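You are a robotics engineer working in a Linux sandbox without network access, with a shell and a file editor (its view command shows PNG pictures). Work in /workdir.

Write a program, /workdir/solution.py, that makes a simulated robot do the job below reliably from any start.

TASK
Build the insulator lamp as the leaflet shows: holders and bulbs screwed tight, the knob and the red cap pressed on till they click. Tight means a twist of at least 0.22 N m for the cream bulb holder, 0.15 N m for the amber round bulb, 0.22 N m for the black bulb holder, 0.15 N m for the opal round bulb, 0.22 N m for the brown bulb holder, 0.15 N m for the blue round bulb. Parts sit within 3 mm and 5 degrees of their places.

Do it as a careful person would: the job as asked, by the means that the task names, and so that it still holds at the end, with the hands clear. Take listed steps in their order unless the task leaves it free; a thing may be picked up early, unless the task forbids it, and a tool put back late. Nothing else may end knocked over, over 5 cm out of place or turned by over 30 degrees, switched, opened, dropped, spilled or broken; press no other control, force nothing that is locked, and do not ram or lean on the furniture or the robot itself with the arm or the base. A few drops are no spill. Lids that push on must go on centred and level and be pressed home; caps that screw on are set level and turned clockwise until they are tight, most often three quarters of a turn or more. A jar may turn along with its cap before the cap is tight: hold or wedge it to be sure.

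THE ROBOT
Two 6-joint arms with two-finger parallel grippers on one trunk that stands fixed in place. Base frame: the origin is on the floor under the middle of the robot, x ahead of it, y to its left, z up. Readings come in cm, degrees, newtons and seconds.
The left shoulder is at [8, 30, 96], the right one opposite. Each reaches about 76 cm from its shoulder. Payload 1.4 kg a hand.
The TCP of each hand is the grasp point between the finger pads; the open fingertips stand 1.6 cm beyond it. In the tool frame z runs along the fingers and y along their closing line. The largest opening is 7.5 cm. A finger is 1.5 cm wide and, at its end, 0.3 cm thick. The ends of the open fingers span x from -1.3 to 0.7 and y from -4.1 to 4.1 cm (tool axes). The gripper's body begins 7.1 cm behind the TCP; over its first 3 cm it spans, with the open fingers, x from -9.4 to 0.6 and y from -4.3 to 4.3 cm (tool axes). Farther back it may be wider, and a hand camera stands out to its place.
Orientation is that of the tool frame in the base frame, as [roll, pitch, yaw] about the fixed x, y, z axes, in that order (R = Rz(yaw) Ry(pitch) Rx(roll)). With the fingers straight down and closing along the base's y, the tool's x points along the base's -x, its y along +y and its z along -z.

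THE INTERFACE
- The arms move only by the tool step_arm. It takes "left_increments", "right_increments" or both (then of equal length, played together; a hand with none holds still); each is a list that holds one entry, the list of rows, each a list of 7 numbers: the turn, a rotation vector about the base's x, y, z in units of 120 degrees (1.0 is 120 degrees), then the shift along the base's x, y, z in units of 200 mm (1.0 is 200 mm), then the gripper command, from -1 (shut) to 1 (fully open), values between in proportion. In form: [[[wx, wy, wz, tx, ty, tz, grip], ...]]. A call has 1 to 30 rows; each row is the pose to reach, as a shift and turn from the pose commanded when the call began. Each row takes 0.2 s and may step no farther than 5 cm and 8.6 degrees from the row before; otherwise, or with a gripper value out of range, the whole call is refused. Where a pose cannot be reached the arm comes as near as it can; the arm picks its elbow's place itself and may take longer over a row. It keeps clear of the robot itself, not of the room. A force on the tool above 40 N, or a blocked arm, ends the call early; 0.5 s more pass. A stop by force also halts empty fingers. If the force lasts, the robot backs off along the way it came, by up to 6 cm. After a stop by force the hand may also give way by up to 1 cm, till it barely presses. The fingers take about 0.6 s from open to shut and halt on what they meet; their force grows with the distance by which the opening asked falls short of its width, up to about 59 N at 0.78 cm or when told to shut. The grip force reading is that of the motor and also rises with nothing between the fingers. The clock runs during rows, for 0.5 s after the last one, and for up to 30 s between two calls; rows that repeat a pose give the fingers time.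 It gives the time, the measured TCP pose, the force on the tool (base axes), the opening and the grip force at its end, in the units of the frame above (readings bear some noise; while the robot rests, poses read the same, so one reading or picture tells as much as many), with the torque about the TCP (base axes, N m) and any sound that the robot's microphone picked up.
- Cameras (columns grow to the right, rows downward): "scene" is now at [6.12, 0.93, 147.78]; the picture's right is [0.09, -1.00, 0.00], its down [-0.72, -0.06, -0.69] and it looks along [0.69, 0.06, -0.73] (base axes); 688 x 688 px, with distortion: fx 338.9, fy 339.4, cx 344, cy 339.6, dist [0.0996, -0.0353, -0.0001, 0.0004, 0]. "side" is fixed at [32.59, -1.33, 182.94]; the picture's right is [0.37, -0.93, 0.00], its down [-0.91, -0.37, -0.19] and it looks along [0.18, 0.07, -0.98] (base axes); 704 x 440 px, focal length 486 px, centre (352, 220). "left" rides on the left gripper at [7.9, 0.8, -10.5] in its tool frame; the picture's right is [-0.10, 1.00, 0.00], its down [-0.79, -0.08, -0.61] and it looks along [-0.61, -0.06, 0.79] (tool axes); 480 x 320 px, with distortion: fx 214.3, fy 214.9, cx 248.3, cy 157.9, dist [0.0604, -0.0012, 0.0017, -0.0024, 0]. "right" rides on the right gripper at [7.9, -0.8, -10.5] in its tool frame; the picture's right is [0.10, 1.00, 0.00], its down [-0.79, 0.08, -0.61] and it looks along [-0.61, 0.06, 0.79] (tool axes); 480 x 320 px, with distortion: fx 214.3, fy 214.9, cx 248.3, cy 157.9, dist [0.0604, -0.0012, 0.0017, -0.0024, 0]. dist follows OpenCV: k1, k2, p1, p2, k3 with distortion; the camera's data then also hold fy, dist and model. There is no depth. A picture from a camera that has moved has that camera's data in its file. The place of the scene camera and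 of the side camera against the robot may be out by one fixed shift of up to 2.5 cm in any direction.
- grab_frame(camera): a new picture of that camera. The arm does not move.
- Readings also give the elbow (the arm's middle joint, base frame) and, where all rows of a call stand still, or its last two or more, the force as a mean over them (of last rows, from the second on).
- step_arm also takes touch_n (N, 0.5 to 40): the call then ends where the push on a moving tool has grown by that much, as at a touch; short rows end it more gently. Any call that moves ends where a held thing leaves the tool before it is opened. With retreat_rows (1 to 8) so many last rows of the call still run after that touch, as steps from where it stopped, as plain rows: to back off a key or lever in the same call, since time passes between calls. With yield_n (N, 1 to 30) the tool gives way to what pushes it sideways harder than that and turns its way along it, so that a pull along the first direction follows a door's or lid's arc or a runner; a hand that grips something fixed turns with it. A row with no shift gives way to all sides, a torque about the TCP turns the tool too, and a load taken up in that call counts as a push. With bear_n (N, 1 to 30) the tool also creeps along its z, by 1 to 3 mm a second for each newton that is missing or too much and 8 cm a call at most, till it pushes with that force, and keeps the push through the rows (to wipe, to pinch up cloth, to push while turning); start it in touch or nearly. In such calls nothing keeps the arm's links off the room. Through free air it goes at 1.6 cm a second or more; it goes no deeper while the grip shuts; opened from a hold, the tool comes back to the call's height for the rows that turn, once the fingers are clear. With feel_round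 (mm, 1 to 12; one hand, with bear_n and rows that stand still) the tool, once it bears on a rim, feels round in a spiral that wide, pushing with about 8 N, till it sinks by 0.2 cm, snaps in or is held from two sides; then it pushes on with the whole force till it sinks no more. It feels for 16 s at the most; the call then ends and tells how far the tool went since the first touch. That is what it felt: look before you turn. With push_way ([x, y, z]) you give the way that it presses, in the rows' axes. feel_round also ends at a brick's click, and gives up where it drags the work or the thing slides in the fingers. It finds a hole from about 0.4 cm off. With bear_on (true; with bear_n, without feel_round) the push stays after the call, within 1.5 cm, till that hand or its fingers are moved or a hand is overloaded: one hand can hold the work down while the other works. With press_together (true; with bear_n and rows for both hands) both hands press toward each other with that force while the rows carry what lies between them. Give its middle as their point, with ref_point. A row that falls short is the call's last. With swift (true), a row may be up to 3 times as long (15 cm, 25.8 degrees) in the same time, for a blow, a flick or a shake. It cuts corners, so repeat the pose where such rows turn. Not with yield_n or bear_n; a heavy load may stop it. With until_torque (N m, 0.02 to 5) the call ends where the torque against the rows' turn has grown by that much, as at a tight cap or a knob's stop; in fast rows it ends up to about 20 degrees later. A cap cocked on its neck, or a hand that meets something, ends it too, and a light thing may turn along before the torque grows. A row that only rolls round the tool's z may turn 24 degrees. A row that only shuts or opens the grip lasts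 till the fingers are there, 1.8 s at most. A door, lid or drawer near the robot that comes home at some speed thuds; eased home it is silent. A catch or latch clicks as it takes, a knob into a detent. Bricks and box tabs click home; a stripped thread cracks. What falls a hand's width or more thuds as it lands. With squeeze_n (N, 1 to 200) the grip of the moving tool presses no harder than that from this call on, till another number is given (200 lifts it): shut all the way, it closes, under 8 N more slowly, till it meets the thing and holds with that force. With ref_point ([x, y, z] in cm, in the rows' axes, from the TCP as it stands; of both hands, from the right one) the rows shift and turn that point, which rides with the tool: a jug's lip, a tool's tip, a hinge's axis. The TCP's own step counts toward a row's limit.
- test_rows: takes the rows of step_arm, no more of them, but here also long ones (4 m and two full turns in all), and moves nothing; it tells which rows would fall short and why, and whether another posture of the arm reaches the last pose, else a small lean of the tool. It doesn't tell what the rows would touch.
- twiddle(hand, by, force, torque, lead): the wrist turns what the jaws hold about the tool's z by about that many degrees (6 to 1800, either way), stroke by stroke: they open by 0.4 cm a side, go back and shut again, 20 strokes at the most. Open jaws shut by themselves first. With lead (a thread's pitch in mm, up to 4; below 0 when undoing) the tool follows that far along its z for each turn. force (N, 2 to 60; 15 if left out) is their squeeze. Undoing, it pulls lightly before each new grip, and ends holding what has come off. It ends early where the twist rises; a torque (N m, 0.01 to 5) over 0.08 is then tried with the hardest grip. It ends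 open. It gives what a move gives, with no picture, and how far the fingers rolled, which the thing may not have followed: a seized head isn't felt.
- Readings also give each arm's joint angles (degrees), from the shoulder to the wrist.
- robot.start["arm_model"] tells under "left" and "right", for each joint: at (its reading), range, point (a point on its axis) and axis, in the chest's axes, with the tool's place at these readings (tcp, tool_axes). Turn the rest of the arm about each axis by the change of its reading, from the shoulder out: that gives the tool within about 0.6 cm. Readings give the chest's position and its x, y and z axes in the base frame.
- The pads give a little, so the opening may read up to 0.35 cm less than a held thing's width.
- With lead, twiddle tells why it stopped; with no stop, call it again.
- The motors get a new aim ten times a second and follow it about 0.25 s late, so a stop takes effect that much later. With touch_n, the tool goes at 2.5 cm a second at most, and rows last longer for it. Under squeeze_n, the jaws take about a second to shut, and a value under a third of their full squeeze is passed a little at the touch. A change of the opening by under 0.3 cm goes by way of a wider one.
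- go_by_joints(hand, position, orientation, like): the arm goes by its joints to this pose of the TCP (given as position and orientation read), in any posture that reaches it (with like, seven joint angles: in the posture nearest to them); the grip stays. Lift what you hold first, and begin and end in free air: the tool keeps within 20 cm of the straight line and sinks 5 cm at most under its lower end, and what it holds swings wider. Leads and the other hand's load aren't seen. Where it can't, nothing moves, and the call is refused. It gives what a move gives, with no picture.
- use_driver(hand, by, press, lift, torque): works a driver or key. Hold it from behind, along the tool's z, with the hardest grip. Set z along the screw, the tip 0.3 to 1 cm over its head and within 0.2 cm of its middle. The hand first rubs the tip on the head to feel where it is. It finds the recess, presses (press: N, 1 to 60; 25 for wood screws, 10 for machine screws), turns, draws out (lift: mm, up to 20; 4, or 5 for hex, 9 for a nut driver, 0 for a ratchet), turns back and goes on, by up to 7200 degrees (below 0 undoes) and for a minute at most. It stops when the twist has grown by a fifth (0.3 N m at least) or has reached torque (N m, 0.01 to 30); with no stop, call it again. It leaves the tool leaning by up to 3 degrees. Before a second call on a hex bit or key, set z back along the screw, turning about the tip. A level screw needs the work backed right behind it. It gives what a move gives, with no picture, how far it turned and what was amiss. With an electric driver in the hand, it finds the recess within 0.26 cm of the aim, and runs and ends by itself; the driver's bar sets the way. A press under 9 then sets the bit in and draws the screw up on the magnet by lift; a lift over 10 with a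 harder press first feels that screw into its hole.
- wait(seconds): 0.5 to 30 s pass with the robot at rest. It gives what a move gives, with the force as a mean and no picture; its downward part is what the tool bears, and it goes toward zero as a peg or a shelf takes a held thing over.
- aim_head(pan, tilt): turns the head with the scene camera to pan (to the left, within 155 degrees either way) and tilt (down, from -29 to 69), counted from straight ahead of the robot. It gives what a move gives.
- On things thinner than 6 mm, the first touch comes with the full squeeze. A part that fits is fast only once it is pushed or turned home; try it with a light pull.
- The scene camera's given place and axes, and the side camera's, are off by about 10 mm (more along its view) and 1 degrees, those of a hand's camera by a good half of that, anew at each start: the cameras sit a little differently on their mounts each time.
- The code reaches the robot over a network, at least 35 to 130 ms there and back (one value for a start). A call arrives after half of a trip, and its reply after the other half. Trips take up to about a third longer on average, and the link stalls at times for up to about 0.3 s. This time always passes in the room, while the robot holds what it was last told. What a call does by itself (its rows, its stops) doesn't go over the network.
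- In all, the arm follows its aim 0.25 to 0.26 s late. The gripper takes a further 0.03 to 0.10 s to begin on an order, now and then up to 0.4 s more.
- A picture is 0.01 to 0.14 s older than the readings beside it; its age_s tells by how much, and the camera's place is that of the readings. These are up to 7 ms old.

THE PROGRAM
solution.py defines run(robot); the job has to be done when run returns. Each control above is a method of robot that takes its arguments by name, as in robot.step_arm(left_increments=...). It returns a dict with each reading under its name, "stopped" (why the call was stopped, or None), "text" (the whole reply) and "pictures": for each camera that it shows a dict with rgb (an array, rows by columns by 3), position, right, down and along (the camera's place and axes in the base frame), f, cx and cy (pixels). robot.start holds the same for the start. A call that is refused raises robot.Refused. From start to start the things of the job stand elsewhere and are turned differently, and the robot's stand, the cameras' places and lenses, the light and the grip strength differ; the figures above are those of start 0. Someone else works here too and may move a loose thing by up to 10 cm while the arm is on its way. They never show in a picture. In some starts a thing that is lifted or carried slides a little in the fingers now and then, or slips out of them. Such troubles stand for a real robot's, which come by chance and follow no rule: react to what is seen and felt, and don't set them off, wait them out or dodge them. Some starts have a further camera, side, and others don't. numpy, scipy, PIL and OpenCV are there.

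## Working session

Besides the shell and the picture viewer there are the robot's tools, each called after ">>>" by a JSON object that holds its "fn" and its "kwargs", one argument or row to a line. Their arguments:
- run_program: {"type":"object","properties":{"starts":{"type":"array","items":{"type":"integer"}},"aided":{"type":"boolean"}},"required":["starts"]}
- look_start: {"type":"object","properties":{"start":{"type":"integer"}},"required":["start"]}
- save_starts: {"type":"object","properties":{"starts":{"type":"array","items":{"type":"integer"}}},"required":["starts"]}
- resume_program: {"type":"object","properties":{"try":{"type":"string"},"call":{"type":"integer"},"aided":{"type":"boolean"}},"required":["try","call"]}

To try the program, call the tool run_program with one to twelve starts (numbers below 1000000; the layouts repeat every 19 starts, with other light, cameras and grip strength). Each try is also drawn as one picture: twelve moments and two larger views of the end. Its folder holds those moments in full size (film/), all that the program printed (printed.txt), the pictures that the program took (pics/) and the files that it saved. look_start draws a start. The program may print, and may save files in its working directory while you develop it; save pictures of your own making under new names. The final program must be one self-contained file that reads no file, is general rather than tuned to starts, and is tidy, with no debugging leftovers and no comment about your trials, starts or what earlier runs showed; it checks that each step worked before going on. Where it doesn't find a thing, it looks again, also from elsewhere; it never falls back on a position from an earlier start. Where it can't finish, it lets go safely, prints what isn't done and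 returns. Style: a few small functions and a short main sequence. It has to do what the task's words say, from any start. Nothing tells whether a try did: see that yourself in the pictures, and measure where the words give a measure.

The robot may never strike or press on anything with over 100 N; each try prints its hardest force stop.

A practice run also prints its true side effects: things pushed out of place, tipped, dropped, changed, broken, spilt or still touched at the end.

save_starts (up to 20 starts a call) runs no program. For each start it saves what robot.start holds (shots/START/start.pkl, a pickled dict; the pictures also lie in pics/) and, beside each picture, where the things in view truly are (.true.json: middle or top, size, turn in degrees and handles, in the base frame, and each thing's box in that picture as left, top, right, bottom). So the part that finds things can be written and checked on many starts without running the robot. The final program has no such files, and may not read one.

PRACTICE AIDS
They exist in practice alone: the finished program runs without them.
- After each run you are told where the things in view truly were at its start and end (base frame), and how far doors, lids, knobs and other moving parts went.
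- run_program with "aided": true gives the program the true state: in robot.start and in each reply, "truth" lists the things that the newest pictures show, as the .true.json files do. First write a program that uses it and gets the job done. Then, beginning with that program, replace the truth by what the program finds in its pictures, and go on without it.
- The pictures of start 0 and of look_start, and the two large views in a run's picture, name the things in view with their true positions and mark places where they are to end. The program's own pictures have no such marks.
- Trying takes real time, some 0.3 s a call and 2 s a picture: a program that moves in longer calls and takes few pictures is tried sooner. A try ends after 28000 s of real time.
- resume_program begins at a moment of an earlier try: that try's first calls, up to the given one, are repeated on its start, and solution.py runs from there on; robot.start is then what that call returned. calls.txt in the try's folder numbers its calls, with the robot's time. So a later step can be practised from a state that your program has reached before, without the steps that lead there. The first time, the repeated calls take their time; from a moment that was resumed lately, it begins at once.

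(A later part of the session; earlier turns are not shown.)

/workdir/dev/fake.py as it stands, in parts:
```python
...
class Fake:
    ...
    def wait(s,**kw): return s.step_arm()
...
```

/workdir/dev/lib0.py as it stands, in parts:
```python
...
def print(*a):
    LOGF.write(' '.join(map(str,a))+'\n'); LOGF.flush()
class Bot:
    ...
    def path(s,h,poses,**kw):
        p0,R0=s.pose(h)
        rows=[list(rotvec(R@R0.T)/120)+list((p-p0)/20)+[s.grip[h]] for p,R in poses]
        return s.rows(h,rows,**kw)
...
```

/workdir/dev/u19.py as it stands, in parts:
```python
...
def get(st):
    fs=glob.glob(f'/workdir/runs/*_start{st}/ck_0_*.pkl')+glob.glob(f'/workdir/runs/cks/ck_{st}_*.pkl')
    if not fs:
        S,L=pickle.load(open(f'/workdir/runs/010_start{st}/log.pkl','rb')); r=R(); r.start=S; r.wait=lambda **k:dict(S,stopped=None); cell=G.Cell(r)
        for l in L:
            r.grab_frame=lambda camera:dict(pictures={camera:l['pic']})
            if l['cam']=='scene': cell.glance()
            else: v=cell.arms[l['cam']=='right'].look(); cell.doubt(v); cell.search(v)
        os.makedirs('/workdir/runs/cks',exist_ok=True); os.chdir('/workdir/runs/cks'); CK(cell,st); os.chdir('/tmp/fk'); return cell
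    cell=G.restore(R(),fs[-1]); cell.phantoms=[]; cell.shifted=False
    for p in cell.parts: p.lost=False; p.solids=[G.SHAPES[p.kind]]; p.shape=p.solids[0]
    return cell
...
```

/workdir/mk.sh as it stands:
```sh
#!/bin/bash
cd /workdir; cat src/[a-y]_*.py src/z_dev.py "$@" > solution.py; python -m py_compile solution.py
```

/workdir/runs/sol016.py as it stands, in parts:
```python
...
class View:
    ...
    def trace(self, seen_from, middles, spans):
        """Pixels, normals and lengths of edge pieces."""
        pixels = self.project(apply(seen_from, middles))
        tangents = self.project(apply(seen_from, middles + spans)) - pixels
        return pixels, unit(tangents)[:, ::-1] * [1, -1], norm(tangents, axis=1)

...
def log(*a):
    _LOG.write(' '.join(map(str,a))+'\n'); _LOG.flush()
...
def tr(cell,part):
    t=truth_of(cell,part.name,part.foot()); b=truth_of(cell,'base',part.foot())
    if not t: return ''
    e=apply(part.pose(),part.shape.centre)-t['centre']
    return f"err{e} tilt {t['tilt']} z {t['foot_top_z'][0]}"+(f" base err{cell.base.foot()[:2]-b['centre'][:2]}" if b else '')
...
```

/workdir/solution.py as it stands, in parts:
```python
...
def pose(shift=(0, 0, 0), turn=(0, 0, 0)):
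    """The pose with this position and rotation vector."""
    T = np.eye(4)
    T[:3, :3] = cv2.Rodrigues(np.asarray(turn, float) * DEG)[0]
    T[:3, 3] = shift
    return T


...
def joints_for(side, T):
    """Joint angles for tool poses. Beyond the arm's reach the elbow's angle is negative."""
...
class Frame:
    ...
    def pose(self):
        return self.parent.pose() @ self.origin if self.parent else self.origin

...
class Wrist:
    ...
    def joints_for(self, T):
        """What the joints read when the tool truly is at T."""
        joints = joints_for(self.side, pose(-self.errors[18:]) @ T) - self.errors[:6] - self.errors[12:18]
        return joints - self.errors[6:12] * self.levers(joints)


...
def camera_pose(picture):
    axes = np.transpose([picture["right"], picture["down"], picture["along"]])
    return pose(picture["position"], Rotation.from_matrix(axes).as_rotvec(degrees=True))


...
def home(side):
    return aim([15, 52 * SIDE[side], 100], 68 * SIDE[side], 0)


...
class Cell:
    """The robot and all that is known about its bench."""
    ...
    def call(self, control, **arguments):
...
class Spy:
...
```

```bash
cd /workdir && cat > dev/sh.py <<'E'
"sheet of overlays: sh.py start:call ... -> /tmp/s.png"
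import sys,cv2,numpy as np,glob
ims=[]
for a in sys.argv[1:]:
    st,c=a.split(':'); f=sorted(glob.glob(f'/workdir/runs/*_start{st}/'+(f'v{c}.jpg' if c.isdigit() else c)))[-1]; im=cv2.imread(f); im=cv2.resize(im,(720,480) if im.shape[0]!=im.shape[1] else (480,480),interpolation=cv2.INTER_AREA)
    im=cv2.copyMakeBorder(im,0,0,0,720-im.shape[1],cv2.BORDER_CONSTANT); cv2.putText(im,a,(5,20),0,.7,(0,255,255),2); ims.append(im)
if len(ims)%2 and len(ims)>1: ims.append(ims[0]*0)
cv2.imwrite('/tmp/s.png',np.vstack([np.hstack(ims[i:i+2]) for i in range(0,len(ims),2)]))
E
python dev/sh.py 57:458 57:467 43:750 43:802; cat > dev/tr.py <<'E'
"print trace: tr.py start a b"
import sys,pickle,glob,numpy as np
np.set_printoptions(precision=2,suppress=True,linewidth=200)
def load(st):
    f=open(sorted(glob.glob(f'/workdir/runs/*_start{st}/trace.pkl'))[-1],'rb'); L=[]
    try:
        while 1: L.append(pickle.load(f))
    except EOFError: return L
if __name__=='__main__':
  side='left'
  for n,k,kw,r,cam in load(sys.argv[1]):
    for s in ('left','right'):
        if s+'_increments' in kw: side=s
    if int(sys.argv[2])<=n<=int(sys.argv[3]):
        if k=='step_arm':
            rows=np.array(kw[side+'_increments'][0]); print(n,'t%.1f'%r['clock'],side[0],len(rows),'cmd',rows[-1,:3]*120,rows[-1,3:6]*20,'g%.1f'%((rows[-1,6]+1)*3.75),'pos',np.array(r[side+'_position']),'J',np.array(r[side+'_joint angles']),'F',np.array(r[side+'_force']))
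        else: print(n,k,r.get('clock'),cam[:3,3] if cam is not False else np.array(r[side+'_position']))
E
python dev/tr.py 43 836 847; python dev/tr.py 57 454 468
```

```text
836 t1303.4 r 2 cmd [ 0.15 -0.65 -0.37] [ 0.1  -0.16  0.62] g4.8 pos [58.48 -8.88 90.34] J [ 15.6  56.    0.   43.6  56.9  56.  -58.6] F [ 1.6  0.2 -0.1]
837 t1304.4 r 1 cmd [-0.  0. -0.] [0. 0. 0.] g0.0 pos [58.35 -8.82 90.11] J [ 15.7  56.5   0.   43.1  57.5  55.8 -59. ] F [-5.4 -0.2 -0.1]
838 t1308.2 r 16 cmd [   8.13    0.21 -109.92] [-0.38  0.88  0.35] g0.0 pos [57.67 -7.83 90.6 ] J [ 29.8  52.7   0.   49.7  51.8 124.3  52.5] F [-0.5  0.5  0. ]
839 t1309.0 r 1 cmd [ 0.21  1.25 -0.15] [-0.3   0.11  0.14] g0.0 pos [57.71 -7.92 90.56] J [ 29.7  54.1   0.   47.   54.3 124.2  53.6] F [-2.4 -2.8 -2.5]
840 t1309.9 r 1 cmd [0. 0. 0.] [0. 0. 0.] g4.8 pos [57.86 -7.84 91.08] J [ 29.8  54.1   0.   46.   54.7 124.6  53.2] F [2.2 2.4 0.4]
841 t1313.7 r 16 cmd [ -8.29  -0.39 110.56] [ 0.56 -0.96 -0.32] g4.8 pos [58.29 -8.9  90.67] J [ 16.   55.1   0.   44.3  57.1  57.  -59. ] F [-4.   0.8 -1.3]
842 t1314.7 r 2 cmd [ 1.    0.28 -0.02] [ 0.15  0.11 -0.3 ] g4.8 pos [58.58 -8.78 90.88] J [ 15.8  55.4   0.   43.6  56.8  56.3 -58.9] F [ 0.1 -0.1 -0.9]
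843 t1315.7 r 2 cmd [ 0.14  0.75 -0.09] [-0.14 -0.01 -0.51] g4.8 pos [58.53 -8.73 90.29] J [ 15.7  56.3   0.   43.2  56.9  55.8 -58.9] F [3.9 1.2 0.6]
844 grab_frame None [ 56.9  -21.45  93.14]
845 t1317.0 r 2 cmd [-0.21  0.14 -0.12] [-0.16 -0.1   0.02] g4.8 pos [58.08 -8.88 89.53] J [ 15.7  56.2   0.   44.7  56.8  55.8 -58.9] F [1.4 0.3 0.1]
846 t1318.0 r 2 cmd [ 0.1  -1.06 -0.13] [0.3  0.07 0.73] g4.8 pos [58.56 -8.63 90.85] J [ 15.8  55.8   0.   43.1  56.9  55.8 -58.5] F [-5.4 -1.9 -0.4]
847 t1318.9 r 1 cmd [0. 0. 0.] [0. 0. 0.] g5.8 pos [58.65 -8.68 90.96] J [ 15.8  55.7   0.   43.   57.   56.1 -58.7] F [-1.7 -0.6 -1.2]
454 grab_frame None [52.71 27.4  94.9 ]
455 t764.9 l 21 cmd [-5.72 -4.9  78.91] [ 0.14 -1.16  0.17] g5.0 pos [64.22 19.11 95.5 ] J [ 19.8  64.1   0.   21.6  64.8 136.7  60.4] F [-1.9  0.  -0.1]
456 grab_frame None [55.24  9.53 95.63]
457 grab_frame None [55.25  9.54 95.79]
458 grab_frame None [55.27  9.53 95.82]
459 t766.3 l 1 cmd [ 0. -0.  0.] [0. 0. 0.] g6.0 pos [63.84 19.43 94.34] J [ 19.7  64.8   0.   22.3  65.6 137.1  60.5] F [-2.4  0.9 -0.1]
460 t767.1 l 2 cmd [-0.2  -0.54  0.  ] [ 0.   -0.    0.98] g6.0 pos [63.43 19.59 93.28] J [ 19.7  64.9   0.   24.2  65.6 137.1  60.5] F [-4.4  2.7 -1.3]
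461 t772.8 l 25 cmd [-40.22  27.31  15.7 ] [-50.24  34.37   6.74] g6.0 pos [ 13.5   53.87 101.02] J [-72.4   1.6   0.   95.6  79.   89.4  -3.1] F [ 0.3  0.9 -0.1]
462 grab_frame None [  4.74  -0.01 146.1 ]
463 t779.3 l 25 cmd [ 39.67 -27.6  -16.29] [ 50.55 -34.67  -7.14] g5.0 pos [64.57 18.66 95.57] J [ 20.   64.4   0.   21.1  63.8 136.1  59.8] F [-0.9  0.8  0.1]
464 grab_frame None [55.5   9.32 95.77]
465 grab_frame None [55.49  9.34 95.77]
466 wait 780.7 [64.27 18.93 94.87]
467 grab_frame None [55.17  9.49 94.93]
468 t782.1 l 1 cmd [-0.  0.  0.] [0. 0. 0.] g6.0 pos [62.8  19.63 90.99] J [ 19.7  66.2   0.   25.6  66.  136.5  59.9] F [-17.4   7.1  -4.4]
```

View /tmp/s.png

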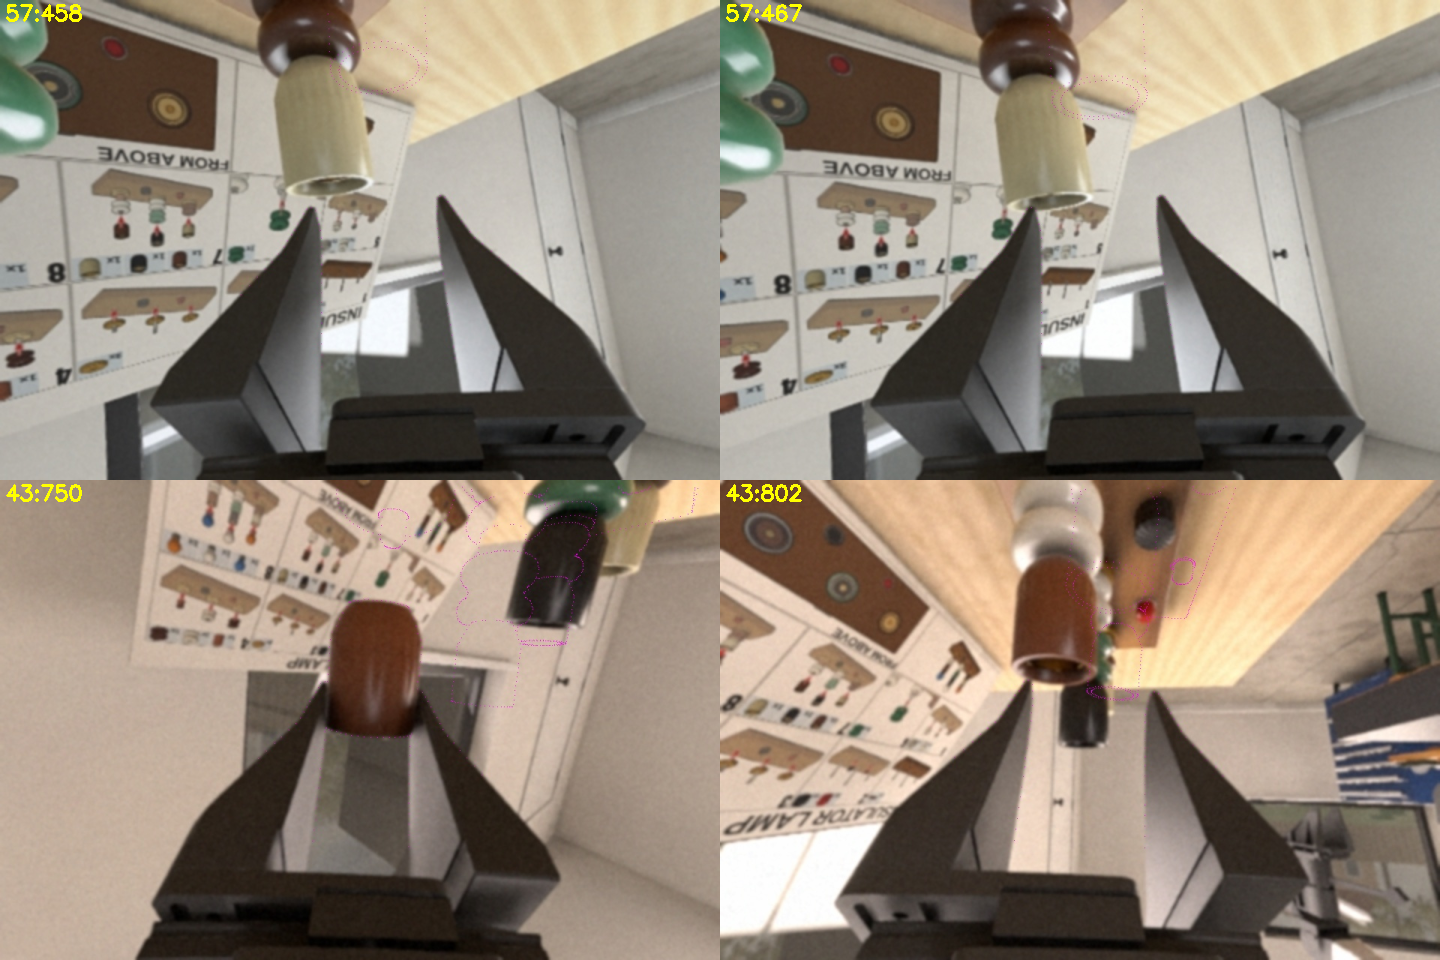

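```bash
cd /workdir && for d in runs/013_start2? runs/014_start* runs/016_start*; do echo $d moving $(grep -c '  moving' $d/dbg.txt) unclear $(grep -c 'unclear' $d/dbg.txt) reach $(grep -c 'out of reach' $d/dbg.txt) $(grep -m1 -o 'base err.*' $d/dbg.txt | cut -c1-25); done; cat > /tmp/q.py <<'E'
import sys; sys.path.insert(0,'/workdir/dev'); from tr import *
# zero-motion calls (jaws/wait) with open fingers: how far does the reading move?
rows=[]
for st in (22,23,39,40,41,42,43,44,45,46,49,50,51,57):
    L=load(st); side='left'; prev=None
    for n,k,kw,r,cam in L:
        for s in ('left','right'):
            if s+'_increments' in kw: side=s
        if k=='grab_frame': continue
        if prev is not None and (k=='wait' or k=='step_arm' and abs(np.array(kw[side+'_increments'][0])[:,:6]).max()<1e-4) and side+'_position' in r:
            d=np.linalg.norm(np.array(r[side+'_position'])-prev[side+'_position'])
            rows.append((d,st,n,side[0]=='l',*r[side+'_joint angles']))
        prev=r
R=np.array(rows); big=R[R[:,0]>0.8]
print(len(R),len(big))
for b in big[np.argsort(-big[:,0])][:40]: print(b)
E
python /tmp/q.py
```

```text
runs/013_start21 moving 0 unclear 0 reach 0 base err[-0.26 0.1 ] bb7
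runs/013_start22 moving 0 unclear 0 reach 0 base err[0.02 0.02] rc82
runs/013_start23 moving 0 unclear 0 reach 0 base err[-0.31 -0.2 ] n2
runs/013_start25 moving 0 unclear 0 reach 0
runs/014_start29 moving 0 unclear 0 reach 0 base err[-0.02 0.14] n5
runs/014_start30 moving 7 unclear 0 reach 0 base err[-0.21 0.17] bb5
runs/014_start31 moving 6 unclear 0 reach 0 base err[0.3 0.33] n4
runs/014_start32 moving 3 unclear 0 reach 0 base err[0.25 0.18] n3
runs/014_start33 moving 1 unclear 0 reach 0
runs/014_start34 moving 6 unclear 0 reach 0 base err[-0.23 -0.12] bb6
runs/014_start35 moving 2 unclear 0 reach 0 base err[0.37 0.4 ] bb84
runs/014_start36 moving 0 unclear 0 reach 0 base err[-0.29 0.07] bb6
runs/014_start37 moving 3 unclear 0 reach 0 base err[-0.19 -0.25] n2
runs/014_start38 moving 5 unclear 0 reach 0 base err[ 0.19 -0.02] rc8
runs/016_start39 moving 8 unclear 0 reach 0 base err[-0.1 1.18]
runs/016_start40 moving 13 unclear 2 reach 2 base err[0.5 1.62]
runs/016_start41 moving 4 unclear 2 reach 0 base err[-0.44 0.63]
runs/016_start42 moving 7 unclear 0 reach 0 base err[-0.15 0.24]
runs/016_start43 moving 22 unclear 8 reach 0 base err[-1.24 0.05]
runs/016_start44 moving 30 unclear 6 reach 0 base err[ 1.66 -0.03]
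runs/016_start45 moving 3 unclear 0 reach 0 base err[1.94 1.95]
runs/016_start46 moving 17 unclear 5 reach 2 base err[-0.53 -1.27]
runs/016_start49 moving 15 unclear 8 reach 1 base err[-0.18 -0.7 ]
runs/016_start50 moving 36 unclear 5 reach 0 base err[-0.55 1.37]
runs/016_start51 moving 7 unclear 5 reach 0 base err[1. 0.6]
runs/016_start57 moving 17 unclear 5 reach 5 base err[ 2.16 -1.22]
2170 28
[  4.21  57.   468.     1.    19.7   66.2    0.    25.6   66.   136.5   59.9 ]
[  3.84  57.   477.     1.    20.1   66.7    0.    24.4   67.3  137.    60.6 ]
[  3.55  57.   522.     1.    20.    65.7    0.    25.6   65.2  136.2   59.8 ]
[  2.86  57.   486.     1.    20.1   68.8    0.    18.3   68.8  136.4   60.3 ]
[  2.79  43.   961.     0.    15.6   61.1    0.    21.2   74.8   56.5  -58.3 ]
[  2.79  57.   513.     1.    19.9   65.5    0.    25.8   65.2  135.9   60.  ]
[   2.67   44.   1161.      1.     11.6    59.5     0.     19.4    44.7    65.9   -13.9 ]
[  2.31  44.   423.     1.     3.4   67.4    0.    17.4   45.7   67.7  -17.4 ]
[   2.12   50.   1033.      1.     38.4    55.5     0.     16.8    84.6   136.1    55.1 ]
[  2.09  51.   160.     1.    24.4   63.     0.    25.7   58.5   89.6    0.6 ]
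[  1.98  43.   803.     0.    15.4   60.7    0.    19.9   75.7   55.3  -59.  ]
[  1.73  57.   503.     1.    19.8   63.3    0.    26.7   62.6  135.7   59.6 ]
[  1.62  49.   875.     0.    16.3   42.     0.    96.1    9.6   71.3  -20.6 ]
[  1.46  40.   693.     1.    17.4   55.7    0.    48.7   59.9  130.9   72.8 ]
[   1.46   49.   1148.      0.      3.7    38.1     0.    106.9     0.9    88.8     2.  ]
[  1.26  57.   459.     1.    19.7   64.8    0.    22.3   65.6  137.1   60.5 ]
[  1.26  57.   510.     1.    19.9   66.3    0.    19.7   66.1  136.2   60.2 ]
[  1.19  43.   970.     0.    15.9   59.8    0.    21.1   73.6   56.5  -58.2 ]
[   1.19   46.   1115.      0.     22.6    48.9     0.    111.8   -49.2    85.9     2.4 ]
[   1.12   49.   1189.      0.     32.9    56.2     0.     21.4    69.2   101.9    21.6 ]
[  1.09  43.    53.     0.   -10.7   40.7    0.    96.     6.7   71.7  -32.2 ]
[  1.08  43.   990.     0.    12.7   62.     0.    21.3   72.9   44.8  -64.4 ]
[  0.96  41.   286.     1.    14.6   68.7    0.    34.6   60.5   60.8  -61.2 ]
[  0.95  50.   730.     0.    22.2   61.2    0.    16.9   80.9   48.8  -76.  ]
[  0.9  43.  981.    0.   15.6  57.5   0.   40.8  57.6  57.4 -59.1]
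[  0.88  57.   251.     1.    -4.6   57.9    0.    53.9   29.3   90.1    0.3 ]
[   0.83   49.   1039.      0.     42.     58.9     0.     17.2    55.2   106.2    18.2 ]
[  0.81  57.   466.     1.    19.8   64.7    0.    21.7   64.5  136.2   59.8 ]
```

```bash
cd /workdir && cat > /tmp/q.py <<'E'
import sys; sys.path.insert(0,'/workdir/dev'); from tr import *
import rp; G=rp.load('/workdir/solution.py')
from scipy.spatial.transform import Rotation
for st,n,s in ((57,455,'left'),(43,799,'right'),(43,960,'right'),(44,1160,'left'),(43,836,'right'),(49,874,'right'),(40,692,'left'),(51,159,'left')):
    for l in load(st):
        if n-3<=l[0]<=n and s+'_position' in l[3] and l[1]=='step_arm': r=l[3]; k=l[0]
    T=G.pose(r[s+'_position'],Rotation.from_euler('xyz',r[s+'_orientation'],degrees=True).as_rotvec(degrees=True)); print(st,k,s,T[:3,3],G.joints_for(s,T).round(1).tolist(),r[s+'_joint angles'])
E
python /tmp/q.py; cat > dev/x7.py <<'E'
def run(robot):
    robot=Spy(robot); cell=Cell(robot); out=[]
    for arm in cell.arms: arm.run([arm.wrist.joints_for(home(arm.side))])
    arm=cell.arms[0]
    for J in ([-19.8,60,21.6,64.8,46.7,60],[-19.8,60,21.6,64.8,0,0],[-19.8,54,32,64.8,46.7,60],[-19.8,48,42,64.8,46.7,60],[-19.8,60,21.6,44,46.7,60],[-19.8,60,21.6,64.8,46.7,60],[-19.8,60,14,64.8,46.7,60]):
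        J=np.array(J,float); J[4]*=SGN
        arm.run([J+[0,-25,30,0,0,0]],ease=4); arm.run([J],ease=4); S=[]
        for i in range(45):
            r=robot.test_rows(left_increments=[[[0,0,0,0,0,0,1.0]]])
            if 'left_position' not in r: r=robot.wait(seconds=0.5)
            S.append([r['clock'],*r['left_position'],*r['left_joint angles'],*r['left_force']])
        out.append((J,np.array(S))); cell.call('wait',seconds=0.5)
    pickle.dump(out,open('osc.pkl','wb'))
SGN=1
E
```

```text
57 455 left [64.22 19.11 95.5 ] [-19.8, 63.7, 8.6, 78.1, -46.7, -60.3] [19.8, 64.1, 0.0, 21.6, 64.8, 136.7, 60.4]
43 798 right [58.29 -9.05 98.59] [15.3, 59.9, 4.1, 89.2, -34.7, -59.1] [15.3, 59.6, 0.0, 18.3, 75.2, 55.3, -59.1]
43 958 right [58.75 -8.93 98.25] [15.7, 59.1, 6.5, 86.6, -33.4, -58.2] [15.6, 59.1, 0.0, 20.3, 72.8, 56.5, -58.3]
44 958 left [15.41 52.53 99.69] [68.7, 4.4, 82.6, 94.0, 1.9, -0.6] [-68.7, 4.4, 0.0, 96.4, 80.1, 88.1, 0.5]
43 836 right [58.48 -8.88 90.34] [15.6, 56.1, 29.6, 70.8, -34.0, -58.7] [15.6, 56.0, 0.0, 43.6, 56.9, 56.0, -58.6]
49 874 right [ 52.93 -12.24  80.69] [16.4, 40.4, 81.5, 24.9, -18.5, -20.8] [16.4, 40.4, 0.0, 95.3, 11.1, 71.5, -20.7]
40 874 left [15.6  51.63 99.76] [66.8, 3.2, 83.8, 94.5, 0.2, -3.2] [-66.9, 3.2, 0.0, 97.6, 80.6, 89.8, 3.1]
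51 874 left [15.6  51.63 99.76] [66.8, 3.2, 83.8, 94.5, 0.2, -3.2] [-66.9, 3.2, 0.0, 97.6, 80.6, 89.8, 3.1]
```

```bash
cd /workdir && cat > dev/x7.py <<'E'
def run(robot):
    robot=Spy(robot); cell=Cell(robot); out=[]
    for arm in cell.arms: arm.run([arm.wrist.joints_for(home(arm.side))])
    arm=cell.arms[0]; arm.run([np.array([-19.8,20,80,50,0,0.])],ease=4)
    for e,pitch,j5,j6,up in ((30,150,-47,-60,63),(20,150,-47,-60,63),(14,150,-47,-60,63),(8.6,150,-47,-60,67),(8.6,150,0,0,65),(8.6,125,0,0,65),(14,125,0,0,65),(30,156,-34,-59,68),(45,150,-47,-60,63)):
        J=np.array([-19.8,up-e/2,e,pitch-up-e/2,j5,j6],float)
        try:
            arm.run([J],ease=4); S=[]
            for i in range(40):
                r=robot.test_rows(left_increments=[[[0,0,0,0,0,0,1.0]]])
                if 'left_position' not in r:
                    if i==0: log(r.keys())
                    r=robot.wait(seconds=0.5)
                    if i>12: break
                S.append([r['clock'],*r['left_position'],*r['left_joint angles'],*r['left_force']])
            out.append((J,np.array(S),arm.strain.copy())); cell.call('wait',seconds=0.5)
        except Trouble as t: log(t)
    pickle.dump(out,open('osc.pkl','wb'))
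E
./mk.sh dev/x7.py
```

```text
(no output)
```

>>> {"fn": "run_program", "kwargs": {
  "starts": [57,43,22],
  "aided": true
}}

```text
start 57: the program ran to its end; ended at 182 s after 273 calls; force stops 0; side effects: none; picture: runs/017_start57/film.png
truly, at the start (base frame, cm): oak lamp base middle [63.0, 10.0, 81.5], turned -90.0 degrees; brass cup middle [51.0, 30.6, 74.6], turned -140.0 degrees; brown insulator middle [67.3, 35.2, 75.8], turned 162.0 degrees; brass cup middle [69.5, 43.8, 74.6], turned -47.0 degrees; white insulator middle [49.6, 38.3, 75.8], turned -20.0 degrees; steel collar middle [58.7, 31.6, 74.7], turned -174.0 degrees; green insulator middle [44.6, 18.4, 75.8], turned 46.0 degrees; brass cup middle [52.2, 8.2, 74.6], turned 177.0 degrees; copper sleeve middle [43.1, -0.6, 75.4], turned 101.0 degrees; white insulator middle [59.0, 40.6, 75.8], turned -106.0 degrees; cream bulb holder middle [42.8, -25.1, 76.5], turned 86.0 degrees; amber round bulb middle [55.9, -28.5, 77.8], turned -86.0 degrees; black bulb holder middle [43.1, 4.6, 76.5], turned 96.0 degrees; opal round bulb middle [50.8, 0.9, 77.8], turned -87.0 degrees; brown bulb holder middle [51.2, -18.1, 76.5], turned -125.0 degrees; blue round bulb middle [75.2, -10.2, 77.8], turned -70.0 degrees
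truly, at the end (base frame, cm): oak lamp base middle [63.0, 10.0, 81.5], turned -90.0 degrees; brass cup middle [51.0, 30.6, 74.6], turned -140.0 degrees; brown insulator middle [67.3, 35.2, 75.8], turned 162.0 degrees; brass cup middle [69.5, 43.8, 74.6], turned -47.0 degrees; white insulator middle [49.6, 38.3, 75.8], turned -20.0 degrees; steel collar middle [58.7, 31.6, 74.7], turned -174.0 degrees; green insulator middle [44.6, 18.4, 75.8], turned 46.0 degrees; brass cup middle [52.2, 8.2, 74.6], turned 177.0 degrees; copper sleeve middle [43.1, -0.6, 75.4], turned 101.0 degrees; white insulator middle [59.0, 40.6, 75.8], turned -106.0 degrees; cream bulb holder middle [42.8, -25.1, 76.5], turned 86.0 degrees; amber round bulb middle [55.9, -28.5, 77.8], turned -86.0 degrees; black bulb holder middle [43.1, 4.6, 76.5], turned 96.0 degrees; opal round bulb middle [50.8, 0.9, 77.8], turned -87.0 degrees; brown bulb holder middle [51.2, -18.1, 76.5], turned -125.0 degrees; blue round bulb middle [75.2, -10.2, 77.8], turned -70.0 degrees

start 43: the program ran to its end; ended at 181 s after 273 calls; force stops 0; side effects: none; picture: runs/017_start43/film.png
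truly, at the start (base frame, cm): oak lamp base middle [57.0, 1.1, 81.5], turned -91.0 degrees; brass cup middle [50.3, 23.8, 74.6], turned 55.0 degrees; brown insulator middle [47.5, 32.8, 75.8], turned 176.0 degrees; brass cup middle [42.3, -0.9, 74.6], turned 88.0 degrees; white insulator middle [72.1, 25.4, 75.8], turned 9.0 degrees; steel collar middle [41.9, 11.2, 74.7], turned 129.0 degrees; green insulator middle [59.2, 23.3, 75.8], turned -45.0 degrees; brass cup middle [38.1, 19.9, 74.6], turned 86.0 degrees; copper sleeve middle [41.2, -19.0, 75.4], turned -85.0 degrees; white insulator middle [71.4, 33.9, 75.8], turned 172.0 degrees; cream bulb holder middle [75.6, -28.2, 76.5], turned -18.0 degrees; amber round bulb middle [37.9, -39.0, 77.8], turned -153.0 degrees; black bulb holder middle [46.8, -16.5, 76.5], turned 8.0 degrees; opal round bulb middle [67.8, -20.8, 77.8], turned 79.0 degrees; brown bulb holder middle [76.1, -15.8, 76.5], turned -72.0 degrees; blue round bulb middle [46.1, -31.3, 77.8], turned 73.0 degrees
truly, at the end (base frame, cm): oak lamp base middle [57.0, 1.1, 81.5], turned -91.0 degrees; brass cup middle [50.3, 23.8, 74.6], turned 55.0 degrees; brown insulator middle [47.5, 32.8, 75.8], turned 176.0 degrees; brass cup middle [42.3, -0.9, 74.6], turned 88.0 degrees; white insulator middle [72.1, 25.4, 75.8], turned 9.0 degrees; steel collar middle [41.9, 11.2, 74.7], turned 129.0 degrees; green insulator middle [59.2, 23.3, 75.8], turned -45.0 degrees; brass cup middle [38.1, 19.9, 74.6], turned 86.0 degrees; copper sleeve middle [41.2, -19.0, 75.4], turned -85.0 degrees; white insulator middle [71.4, 33.9, 75.8], turned 172.0 degrees; cream bulb holder middle [75.6, -28.2, 76.5], turned -18.0 degrees; amber round bulb middle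 [37.9, -39.0, 77.8], turned -153.0 degrees; black bulb holder middle [46.8, -16.5, 76.5], turned 8.0 degrees; opal round bulb middle [67.8, -20.8, 77.8], turned 79.0 degrees; brown bulb holder middle [76.1, -15.8, 76.5], turned -72.0 degrees; blue round bulb middle [46.1, -31.3, 77.8], turned 73.0 degrees

start 22: the program ran to its end; ended at 181 s after 273 calls; force stops 0; side effects: none; picture: runs/017_start22/film.png
truly, at the start (base frame, cm): oak lamp base middle [48.0, 10.0, 81.5], turned -90.0 degrees; brass cup middle [36.7, 41.0, 74.6], turned -57.0 degrees; brown insulator middle [44.7, 50.0, 75.8], turned 163.0 degrees; brass cup middle [57.6, 39.5, 74.6], turned 5.0 degrees; white insulator middle [46.7, 32.7, 75.8], turned 121.0 degrees; steel collar middle [59.2, 10.9, 74.7], turned 36.0 degrees; green insulator middle [32.1, 13.6, 75.8], turned 8.0 degrees; brass cup middle [37.1, 31.0, 74.6], turned -118.0 degrees; copper sleeve middle [37.7, 11.5, 75.4], turned 170.0 degrees; white insulator middle [57.0, 30.1, 75.8], turned -67.0 degrees; cream bulb holder middle [31.1, 6.4, 76.5], turned -146.0 degrees; amber round bulb middle [31.7, -25.1, 77.8], turned -35.0 degrees; black bulb holder middle [40.5, -21.9, 76.5], turned 111.0 degrees; opal round bulb middle [58.6, -32.6, 77.8], turned -133.0 degrees; brown bulb holder middle [31.3, -33.5, 76.5], turned 3.0 degrees; blue round bulb middle [32.6, -2.8, 77.8], turned -32.0 degrees
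truly, at the end (base frame, cm): oak lamp base middle [48.0, 10.0, 81.5], turned -90.0 degrees; brass cup middle [36.7, 41.0, 74.6], turned -57.0 degrees; brown insulator middle [44.7, 50.0, 75.8], turned 163.0 degrees; brass cup middle [57.6, 39.5, 74.6], turned 5.0 degrees; white insulator middle [46.7, 32.7, 75.8], turned 121.0 degrees; steel collar middle [59.2, 10.9, 74.7], turned 36.0 degrees; green insulator middle [32.1, 13.6, 75.8], turned 8.0 degrees; brass cup middle [37.1, 31.0, 74.6], turned -118.0 degrees; copper sleeve middle [37.7, 11.5, 75.4], turned 170.0 degrees; white insulator middle [57.0, 30.1, 75.8], turned -67.0 degrees; cream bulb holder middle [31.1, 6.4, 76.5], turned -146.0 degrees; amber round bulb middle [31.7, -25.1, 77.8], turned -35.0 degrees; black bulb holder middle [40.5, -21.9, 76.5], turned 111.0 degrees; opal round bulb middle [58.6, -32.6, 77.8], turned -133.0 degrees; brown bulb holder middle [31.3, -33.5, 76.5], turned 3.0 degrees; blue round bulb middle [32.6, -2.8, 77.8], turned -32.0 degrees
```

```bash
cd /workdir; cat runs/017_start57/dbg.txt | cut -c1-200 | head -12; cat > /tmp/q.py <<'E'
import pickle,numpy as np
np.set_printoptions(precision=1,suppress=True,linewidth=220)
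for st in (57,43,22):
    print(st)
    for J,S,strain in pickle.load(open(f'/workdir/runs/017_start{st}/osc.pkl','rb')):
        print(J,'dt %.2f'%np.diff(S[:,0]).mean(),'z',S[:,3]-S[:,3].mean(),'el',S[:,7].min(),S[:,7].max())
E
python /tmp/q.py
```

```text
   #5 > every row is in reach
dict_keys(['stopped', 'text', 'every row is in reach', 'truth', 'pictures'])
   #7 > every row is in reach
   #9 > every row is in reach
   #11 > every row is in reach
   #13 > every row is in reach
   #15 > every row is in reach
   #17 > every row is in reach
   #19 > every row is in reach
   #21 > every row is in reach
   #23 > every row is in reach
   #25 > every row is in reach
57
[-19.8  48.   30.   72.  -47.  -60. ] dt 1.14 z [0. 0. 0. 0. 0. 0. 0. 0. 0. 0. 0. 0. 0.] el 43.9 44.0
[-19.8  53.   20.   77.  -47.  -60. ] dt 1.14 z [-0. -0.  0.  0.  0.  0.  0.  0.  0.  0.  0.  0.  0.] el 34.8 34.9
[-19.8  56.   14.   80.  -47.  -60. ] dt 1.14 z [-0.1 -0.1 -0.  -0.  -0.  -0.  -0.   0.   0.   0.   0.1  0.1  0.1] el 27.9 28.2
[-19.8  62.7   8.6  78.7 -47.  -60. ] dt 1.14 z [ 0.2 -0.  -0.  -0.  -0.  -0.  -0.  -0.  -0.   0.   0.   0.   0. ] el 13.9 14.6
[-19.8  60.7   8.6  80.7   0.    0. ] dt 1.14 z [ 2.4 -0.2 -0.2 -0.2 -0.2 -0.2 -0.2 -0.2 -0.2 -0.2 -0.2 -0.2 -0.3] el 21.3 25.8
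[-19.8  60.7   8.6  55.7   0.    0. ] dt 1.18 z [-2.5 -0.7  0.4  0.4  0.4  0.5  0.2  0.2  0.2  0.2  0.2  0.2  0.2] el 9.0 11.8
[-19.8  58.   14.   53.    0.    0. ] dt 1.14 z [0. 0. 0. 0. 0. 0. 0. 0. 0. 0. 0. 0. 0.] el 1.4 1.5
[-19.8  53.   30.   73.  -34.  -59. ] dt 1.14 z [ 0.  0.  0.  0.  0.  0. -0. -0. -0. -0. -0. -0. -0.] el 2.2 2.3
[-19.8  40.5  45.   64.5 -47.  -60. ] dt 1.14 z [0. 0. 0. 0. 0. 0. 0. 0. 0. 0. 0. 0. 0.] el 2.7 2.9
43
[-19.8  48.   30.   72.  -47.  -60. ] dt 1.10 z [ 0.  0.  0.  0.  0.  0.  0.  0. -0. -0. -0. -0. -0.] el 44.0 44.0
[-19.8  53.   20.   77.  -47.  -60. ] dt 1.10 z [-0. -0. -0. -0. -0. -0. -0. -0. -0. -0. -0. -0. -0.] el 31.6 31.7
[-19.8  56.   14.   80.  -47.  -60. ] dt 1.12 z [-0. -0. -0. -0. -0.  0.  0.  0.  0.  0.  0.  0.  0.] el 27.3 27.4
[-19.8  62.7   8.6  78.7 -47.  -60. ] dt 1.12 z [-0. -0. -0. -0. -0. -0. -0. -0. -0. -0. -0. -0. -0.] el 23.0 23.1
[-19.8  60.7   8.6  80.7   0.    0. ] dt 1.11 z [-0. -0. -0. -0. -0. -0. -0. -0.  0.  0.  0.  0.  0.] el 21.1 21.1
[-19.8  60.7   8.6  55.7   0.    0. ] dt 1.10 z [-0. -0. -0. -0.  0.  0.  0.  0.  0.  0.  0.  0.  0.] el 22.8 22.8
[-19.8  58.   14.   53.    0.    0. ] dt 1.10 z [-0. -0. -0. -0. -0. -0. -0. -0.  0.  0.  0.  0.  0.] el 25.9 26.0
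[-19.8  53.   30.   73.  -34.  -59. ] dt 1.10 z [-0. -0. -0. -0. -0. -0. -0.  0.  0.  0.  0.  0.  0.] el 42.5 42.6
[-19.8  40.5  45.   64.5 -47.  -60. ] dt 1.11 z [-0.  -0.  -0.  -0.1 -0.  -0.  -0.   0.   0.   0.   0.   0.   0. ] el 58.8 58.8
22
[-19.8  48.   30.   72.  -47.  -60. ] dt 1.09 z [-0. -0. -0. -0. -0. -0. -0. -0. -0. -0. -0. -0. -0.] el 42.9 43.0
[-19.8  53.   20.   77.  -47.  -60. ] dt 1.09 z [0. 0. 0. 0. 0. 0. 0. 0. 0. 0. 0. 0. 0.] el 33.8 33.9
[-19.8  56.   14.   80.  -47.  -60. ] dt 1.09 z [-0. -0. -0. -0. -0. -0. -0. -0. -0. -0. -0. -0. -0.] el 29.5 29.6
[-19.8  62.7   8.6  78.7 -47.  -60. ] dt 1.09 z [-0. -0. -0. -0. -0. -0. -0. -0. -0. -0. -0.  0.  0.] el 22.4 22.5
[-19.8  60.7   8.6  80.7   0.    0. ] dt 1.10 z [-0. -0. -0. -0. -0. -0. -0. -0.  0.  0.  0.  0.  0.] el 20.5 20.6
[-19.8  60.7   8.6  55.7   0.    0. ] dt 1.11 z [-0. -0. -0. -0. -0.  0.  0.  0.  0.  0.  0.  0.  0.] el 19.0 19.1
[-19.8  58.   14.   53.    0.    0. ] dt 1.09 z [-0. -0. -0. -0. -0. -0. -0.  0.  0.  0.  0.  0.  0.] el 29.5 29.5
[-19.8  53.   30.   73.  -34.  -59. ] dt 1.10 z [-0. -0. -0. -0. -0. -0. -0. -0. -0.  0.  0.  0.  0.] el 42.6 42.6
[-19.8  40.5  45.   64.5 -47.  -60. ] dt 1.10 z [-0. -0. -0. -0. -0. -0. -0.  0.  0.  0.  0.  0.  0.] el 59.0 59.0
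```

```bash
cd /workdir && cat > /tmp/q.py <<'E'
import sys; sys.path.insert(0,'/workdir/dev'); from tr import *
import rp; G=rp.load('/workdir/solution.py')
from scipy.spatial.transform import Rotation
def rd(r,s): return G.pose(r[s+'_position'],Rotation.from_euler('xyz',r[s+'_orientation'],degrees=True).as_rotvec(degrees=True))
A=[];B=[]
for st in (22,23,39,40,41,42,43,44,45,46,49,50,51,57):
    d=[x for x in sorted(glob.glob(f'/workdir/runs/*_start{st}')) if '017_' not in x][-1]
    f=open(d+'/trace.pkl','rb'); L=[]
    try:
        while 1: L.append(pickle.load(f))
    except EOFError: pass
    S=pickle.load(open(d+'/start.pkl','rb')); M={s:np.linalg.inv(rd(S,s))@G.camera_pose(S['pictures'][s]) for s in ('left','right')}
    prev=None; last=S
    for n,k,kw,r,cam in L:
        if k=='grab_frame' and kw['camera']!='scene' and prev:
            s=kw['camera']; T=cam@np.linalg.inv(M[s]); A.append((st,n,np.linalg.norm(T[:3,3]-prev[s+'_position']),prev[s+'_joint angles'][3]-13.8))
        if k=='step_arm':
            s='left' if 'left_increments' in kw else 'right'; rows=np.array(kw[s+'_increments'][0])
            if len(rows)<=3 and r[s+'_gripper_force']<2 and last[s+'_gripper_force']<2 and np.linalg.norm(rows[-1,3:6]*20)<1.1 and 'squeeze_n' not in kw:
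                B.append((st,n,np.linalg.norm(np.array(r[s+'_position'])-last[s+'_position']-rows[-1,3:6]*20),r[s+'_joint angles'][3]-13.8))
        prev=r if k in('step_arm','wait') else None; last=prev or last
for X,name in ((A,'picture-call'),(B,'small move error')):
    X=np.array(X); print(name)
    for a,b in ((-20,10),(10,15),(15,20),(20,25),(25,30),(30,40),(40,50),(50,70),(70,160)):
        x=X[(X[:,3]>=a)&(X[:,3]<b),2]; print(' ',a,b,len(x),np.percentile(x,[50,90,99]) if len(x) else '')
    print([ (st,np.percentile(X[X[:,0]==st,2],[50,90]).round(2).tolist()) for st in np.unique(X[:,0]).astype(int).tolist()])
E
python /tmp/q.py
```

```text
Traceback (most recent call last):
  File "/tmp/q.py", line 12, in <module>
    S=pickle.load(open(d+'/start.pkl','rb')); M={s:np.linalg.inv(rd(S,s))@G.camera_pose(S['pictures'][s]) for s in ('left','right')}
                  ~~~~^^^^^^^^^^^^^^^^^^^^^
FileNotFoundError: [Errno 2] No such file or directory: '/workdir/runs/013_start22/start.pkl'
```

```bash
cd /workdir && sed -i 's/for st in (22,23,39/for st in (39/' /tmp/q.py && python /tmp/q.py
```

```text
picture-call
  -20 10 43 [0.15 0.47 0.71]
  10 15 24 [0.08 0.31 0.63]
  15 20 28 [0.08 0.28 0.48]
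  20 25 55 [0.07 0.17 0.66]
  25 30 94 [0.07 0.13 0.43]
  30 40 484 [0.06 0.11 0.16]
  40 50 410 [0.06 0.11 0.14]
  50 70 406 [0.07 0.11 0.16]
  70 160 826 [0.06 0.11 0.15]
[(39, [0.07, 0.12]), (40, [0.08, 0.12]), (41, [0.06, 0.11]), (42, [0.07, 0.11]), (43, [0.06, 0.12]), (44, [0.06, 0.12]), (45, [0.04, 0.08]), (46, [0.08, 0.12]), (49, [0.05, 0.08]), (50, [0.07, 0.13]), (51, [0.05, 0.1]), (57, [0.06, 0.11])]
small move error
  -20 10 12 [0.02 0.33 0.96]
  10 15 8 [0.7  2.82 4.36]
  15 20 4 [0.18 0.78 1.02]
  20 25 14 [0.18 0.5  1.5 ]
  25 30 61 [0.3  0.62 0.92]
  30 40 719 [0.19 0.5  0.96]
  40 50 409 [0.16 0.37 0.63]
  50 70 228 [0.15 0.3  0.45]
  70 160 343 [0.14 0.25 0.39]
[(39, [0.16, 0.24]), (40, [0.11, 0.29]), (41, [0.14, 0.29]), (42, [0.13, 0.36]), (43, [0.22, 0.66]), (44, [0.17, 0.42]), (45, [0.15, 0.33]), (46, [0.18, 0.49]), (49, [0.19, 0.39]), (50, [0.16, 0.33]), (51, [0.15, 0.34]), (57, [0.16, 0.38])]
```

```bash
cd /workdir && awk '/^====== 11/,0' runs/016_start39/dbg.txt | cut -c1-200 | head -14; echo; awk '/^====== 11/,0' runs/016_start40/dbg.txt | grep -v -e moving | cut -c1-200 | head -24; echo;  awk '/^====== 11/,0' runs/016_start51/dbg.txt | grep -v -e moving -e stroke -e '  at' | cut -c1-200 | tail -42 | head -32
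```

```text
====== 11 Step(name='cream holder', peg='short rod', seat=4.8) real 1356
CHECKPOINT 11 call 375 clock 687.9
PICK cream holder right [ 23.89 -28.82  74.  ] cost 0.10 tilt -30 yaw 9
  look #377 q 0.76 m 0.37 s 1.00 [ 23.9  -28.83  74.  ] err[-0.2  -0.13  0.  ] tilt 0 z 74.0 base err[ 0.03 -0.01]  n4
  at [0.08 0.07 0.14] 0.58 #383 t704 F[-0.8  0.2  1.2] T[ 0.01  0.01 -0.03] w4.95 g0.0
DEV DROP cream holder
TROUBLE the cream holder slipped out of the fingers 
  found cream holder [ 82.89 -12.02  75.89] [0.06 1.   0.  ] err[58.83 19.17 -0.61] tilt 0 z 74.0 base err[ 0.02 -0.01]
  endangered cream holder [ 82.89 -12.02  75.89] inf
  aside? cream holder inf 10
  shift? None inf
TROUBLE no hand can fetch the cream holder 
  endangered cream holder [ 82.86 -12.03  75.89] inf
  aside? cream holder inf 10

====== 11 Step(name='cream holder', peg='short rod', seat=4.8) real 1842
CHECKPOINT 11 call 599 clock 1051.6
PICK cream holder left [ 41.02 -20.97  74.  ] cost 0.25 tilt 40 yaw -62
  look #601 q 0.66 m 0.04 s 0.76 [ 41.06 -20.88  74.  ] err[-0.14  0.22  0.  ] tilt 0 z 74.0 base err[-0.31  0.32]  n4
  drop cream holder [ 41.06 -20.88  74.  ]
  found cream holder [ 47.89 -18.8   75.89] [-0.86 -0.52  0.  ] err[ 4.55  1.   -0.61] tilt 0 z 74.0 base err[-0.31  0.32]
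TROUBLE the cream holder is not where it was 
  doubt cream holder [ 47.9  -18.8   75.89] 0.28 0.24
  found cream holder [ 39.37 -19.93  75.89] [ 0.85 -0.53  0.  ] err[ 0.3  -0.14 -0.61] tilt 0 z 74.0 base err[-0.3   0.32]
PICK cream holder right [ 39.37 -19.93  75.89] cost 0.75 tilt -20 yaw -32
  look #608 q 0.38 m 0.34 s 1.00 [ 39.45 -19.94  75.89] err[ 0.38 -0.15 -0.61] tilt 0 z 74.0 base err[-0.27  0.33]  n4
  look #614 q 0.28 m 0.22 s 1.00 [ 39.46 -19.97  75.89] err[ 0.39 -0.18 -0.61] tilt 0 z 74.0 base err[-0.27  0.3 ]  n4
TROUBLE the cream holder is not between the fingers 
PICK cream holder right [ 39.48 -19.95  75.89] cost 3.66 tilt -20 yaw -33
  look #620 q 0.28 m 0.20 s 1.00 [ 39.53 -19.97  75.89] err[ 0.44 -0.21 -0.61] tilt 0 z 74.0 base err[-0.25  0.29]  n5
  drop cream holder [ 39.53 -19.97  75.89]
  missing cream holder [ 39.53 -19.97  75.89] [ 0.84 -0.54  0.  ] False
TROUBLE the cream holder is not where it was 
   #622 > right hand out of reach, approached as far as the arm can: row 6 (row 6: joint 4 at its end (1 is at the shoulder); short by 1.5 cm and 0.0 degrees)
  found cream holder [ 39.57 -19.99  75.89] [ 0.84 -0.54  0.  ] err[ 0.47 -0.23 -0.61] tilt 0 z 74.0 base err[-0.24  0.29]
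PICK cream holder right [ 39.57 -19.99  75.89] cost 5.38 tilt -11 yaw -33
  look #626 q 0.25 m 0.25 s 1.00 [ 39.63 -20.01  75.89] err[ 0.54 -0.25 -0.61] tilt 0 z 74.0 base err[-0.23  0.29] bc65 cs79 bb57 n8
  drop cream holder [ 39.63 -20.01  75.89]
  missing cream holder [ 39.63 -20.01  75.89] [ 0.84 -0.54  0.  ] False

TROUBLE the hand does not get to the cream holder 
TIGHTEN cream holder left cost 2.76 120 tilt 40 yaw 48
  look #423 q 0.74 m 0.66 s 1.00 [ 1.48 10.2   9.32] err[0.54 0.02 0.02] tilt 0 z 83.3 base err[0.28 0.08] ch74 bi98 n2
  unclear 0.28 #429 3
  unclear 0.36 #431 2
   #435 > stopped in row 3 (left hand): the arm was blocked (hand on something outside); the commanded pose is now the measured one
TROUBLE stopped in row 3 (left hand): the arm was blocked (hand on something outside); the commanded pose is now the measured one 
TIGHTEN cream holder left cost 2.77 120 tilt 40 yaw 48
  look #441 q 0.54 m 0.05 s 0.83 [ 1.48 10.2   9.3 ] err[-0.25  0.08 -0.  ] tilt 0 z 83.3 base err[-0.3  0.1] ch54 n1
TROUBLE the cream holder is not where it was 
TIGHTEN cream holder left cost 2.76 120 tilt 40 yaw 49
  look #447 q 0.72 m 0.63 s 0.96 [ 1.48 10.2   9.31] err[0.4  0.13 0.01] tilt 0 z 83.3 base err[0.16 0.18] ch72 bi99 n2
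  look #539 q 0.70 m 0.62 s 1.00 [ 1.47 10.21  9.05] err[0.26 0.1  0.05] tilt 0 z 83.0 base err[0.17 0.12] ch70 n1
====== 12 Step(name='black holder', peg='long rod', seat=9.8) real 1802
CHECKPOINT 12 call 539 clock 861.4
  endangered black holder [72.7  -0.74 74.  ] inf
  aside? black holder inf 10
TROUBLE no hand can fetch the black holder 
  endangered black holder [72.7  -0.74 74.  ] inf
  aside? black holder inf 10
TROUBLE no hand can fetch the black holder 
  endangered black holder [72.7  -0.74 74.  ] inf
  aside? black holder inf 10
TROUBLE no hand can fetch the black holder 
  endangered black holder [72.7  -0.74 74.  ] inf
  aside? black holder inf 10
TROUBLE no hand can fetch the black holder 
  endangered black holder [72.7  -0.73 74.  ] inf
  aside? black holder inf 10
TROUBLE no hand can fetch the black holder 
  endangered black holder [72.7  -0.73 74.  ] inf
  aside? black holder inf 10
```

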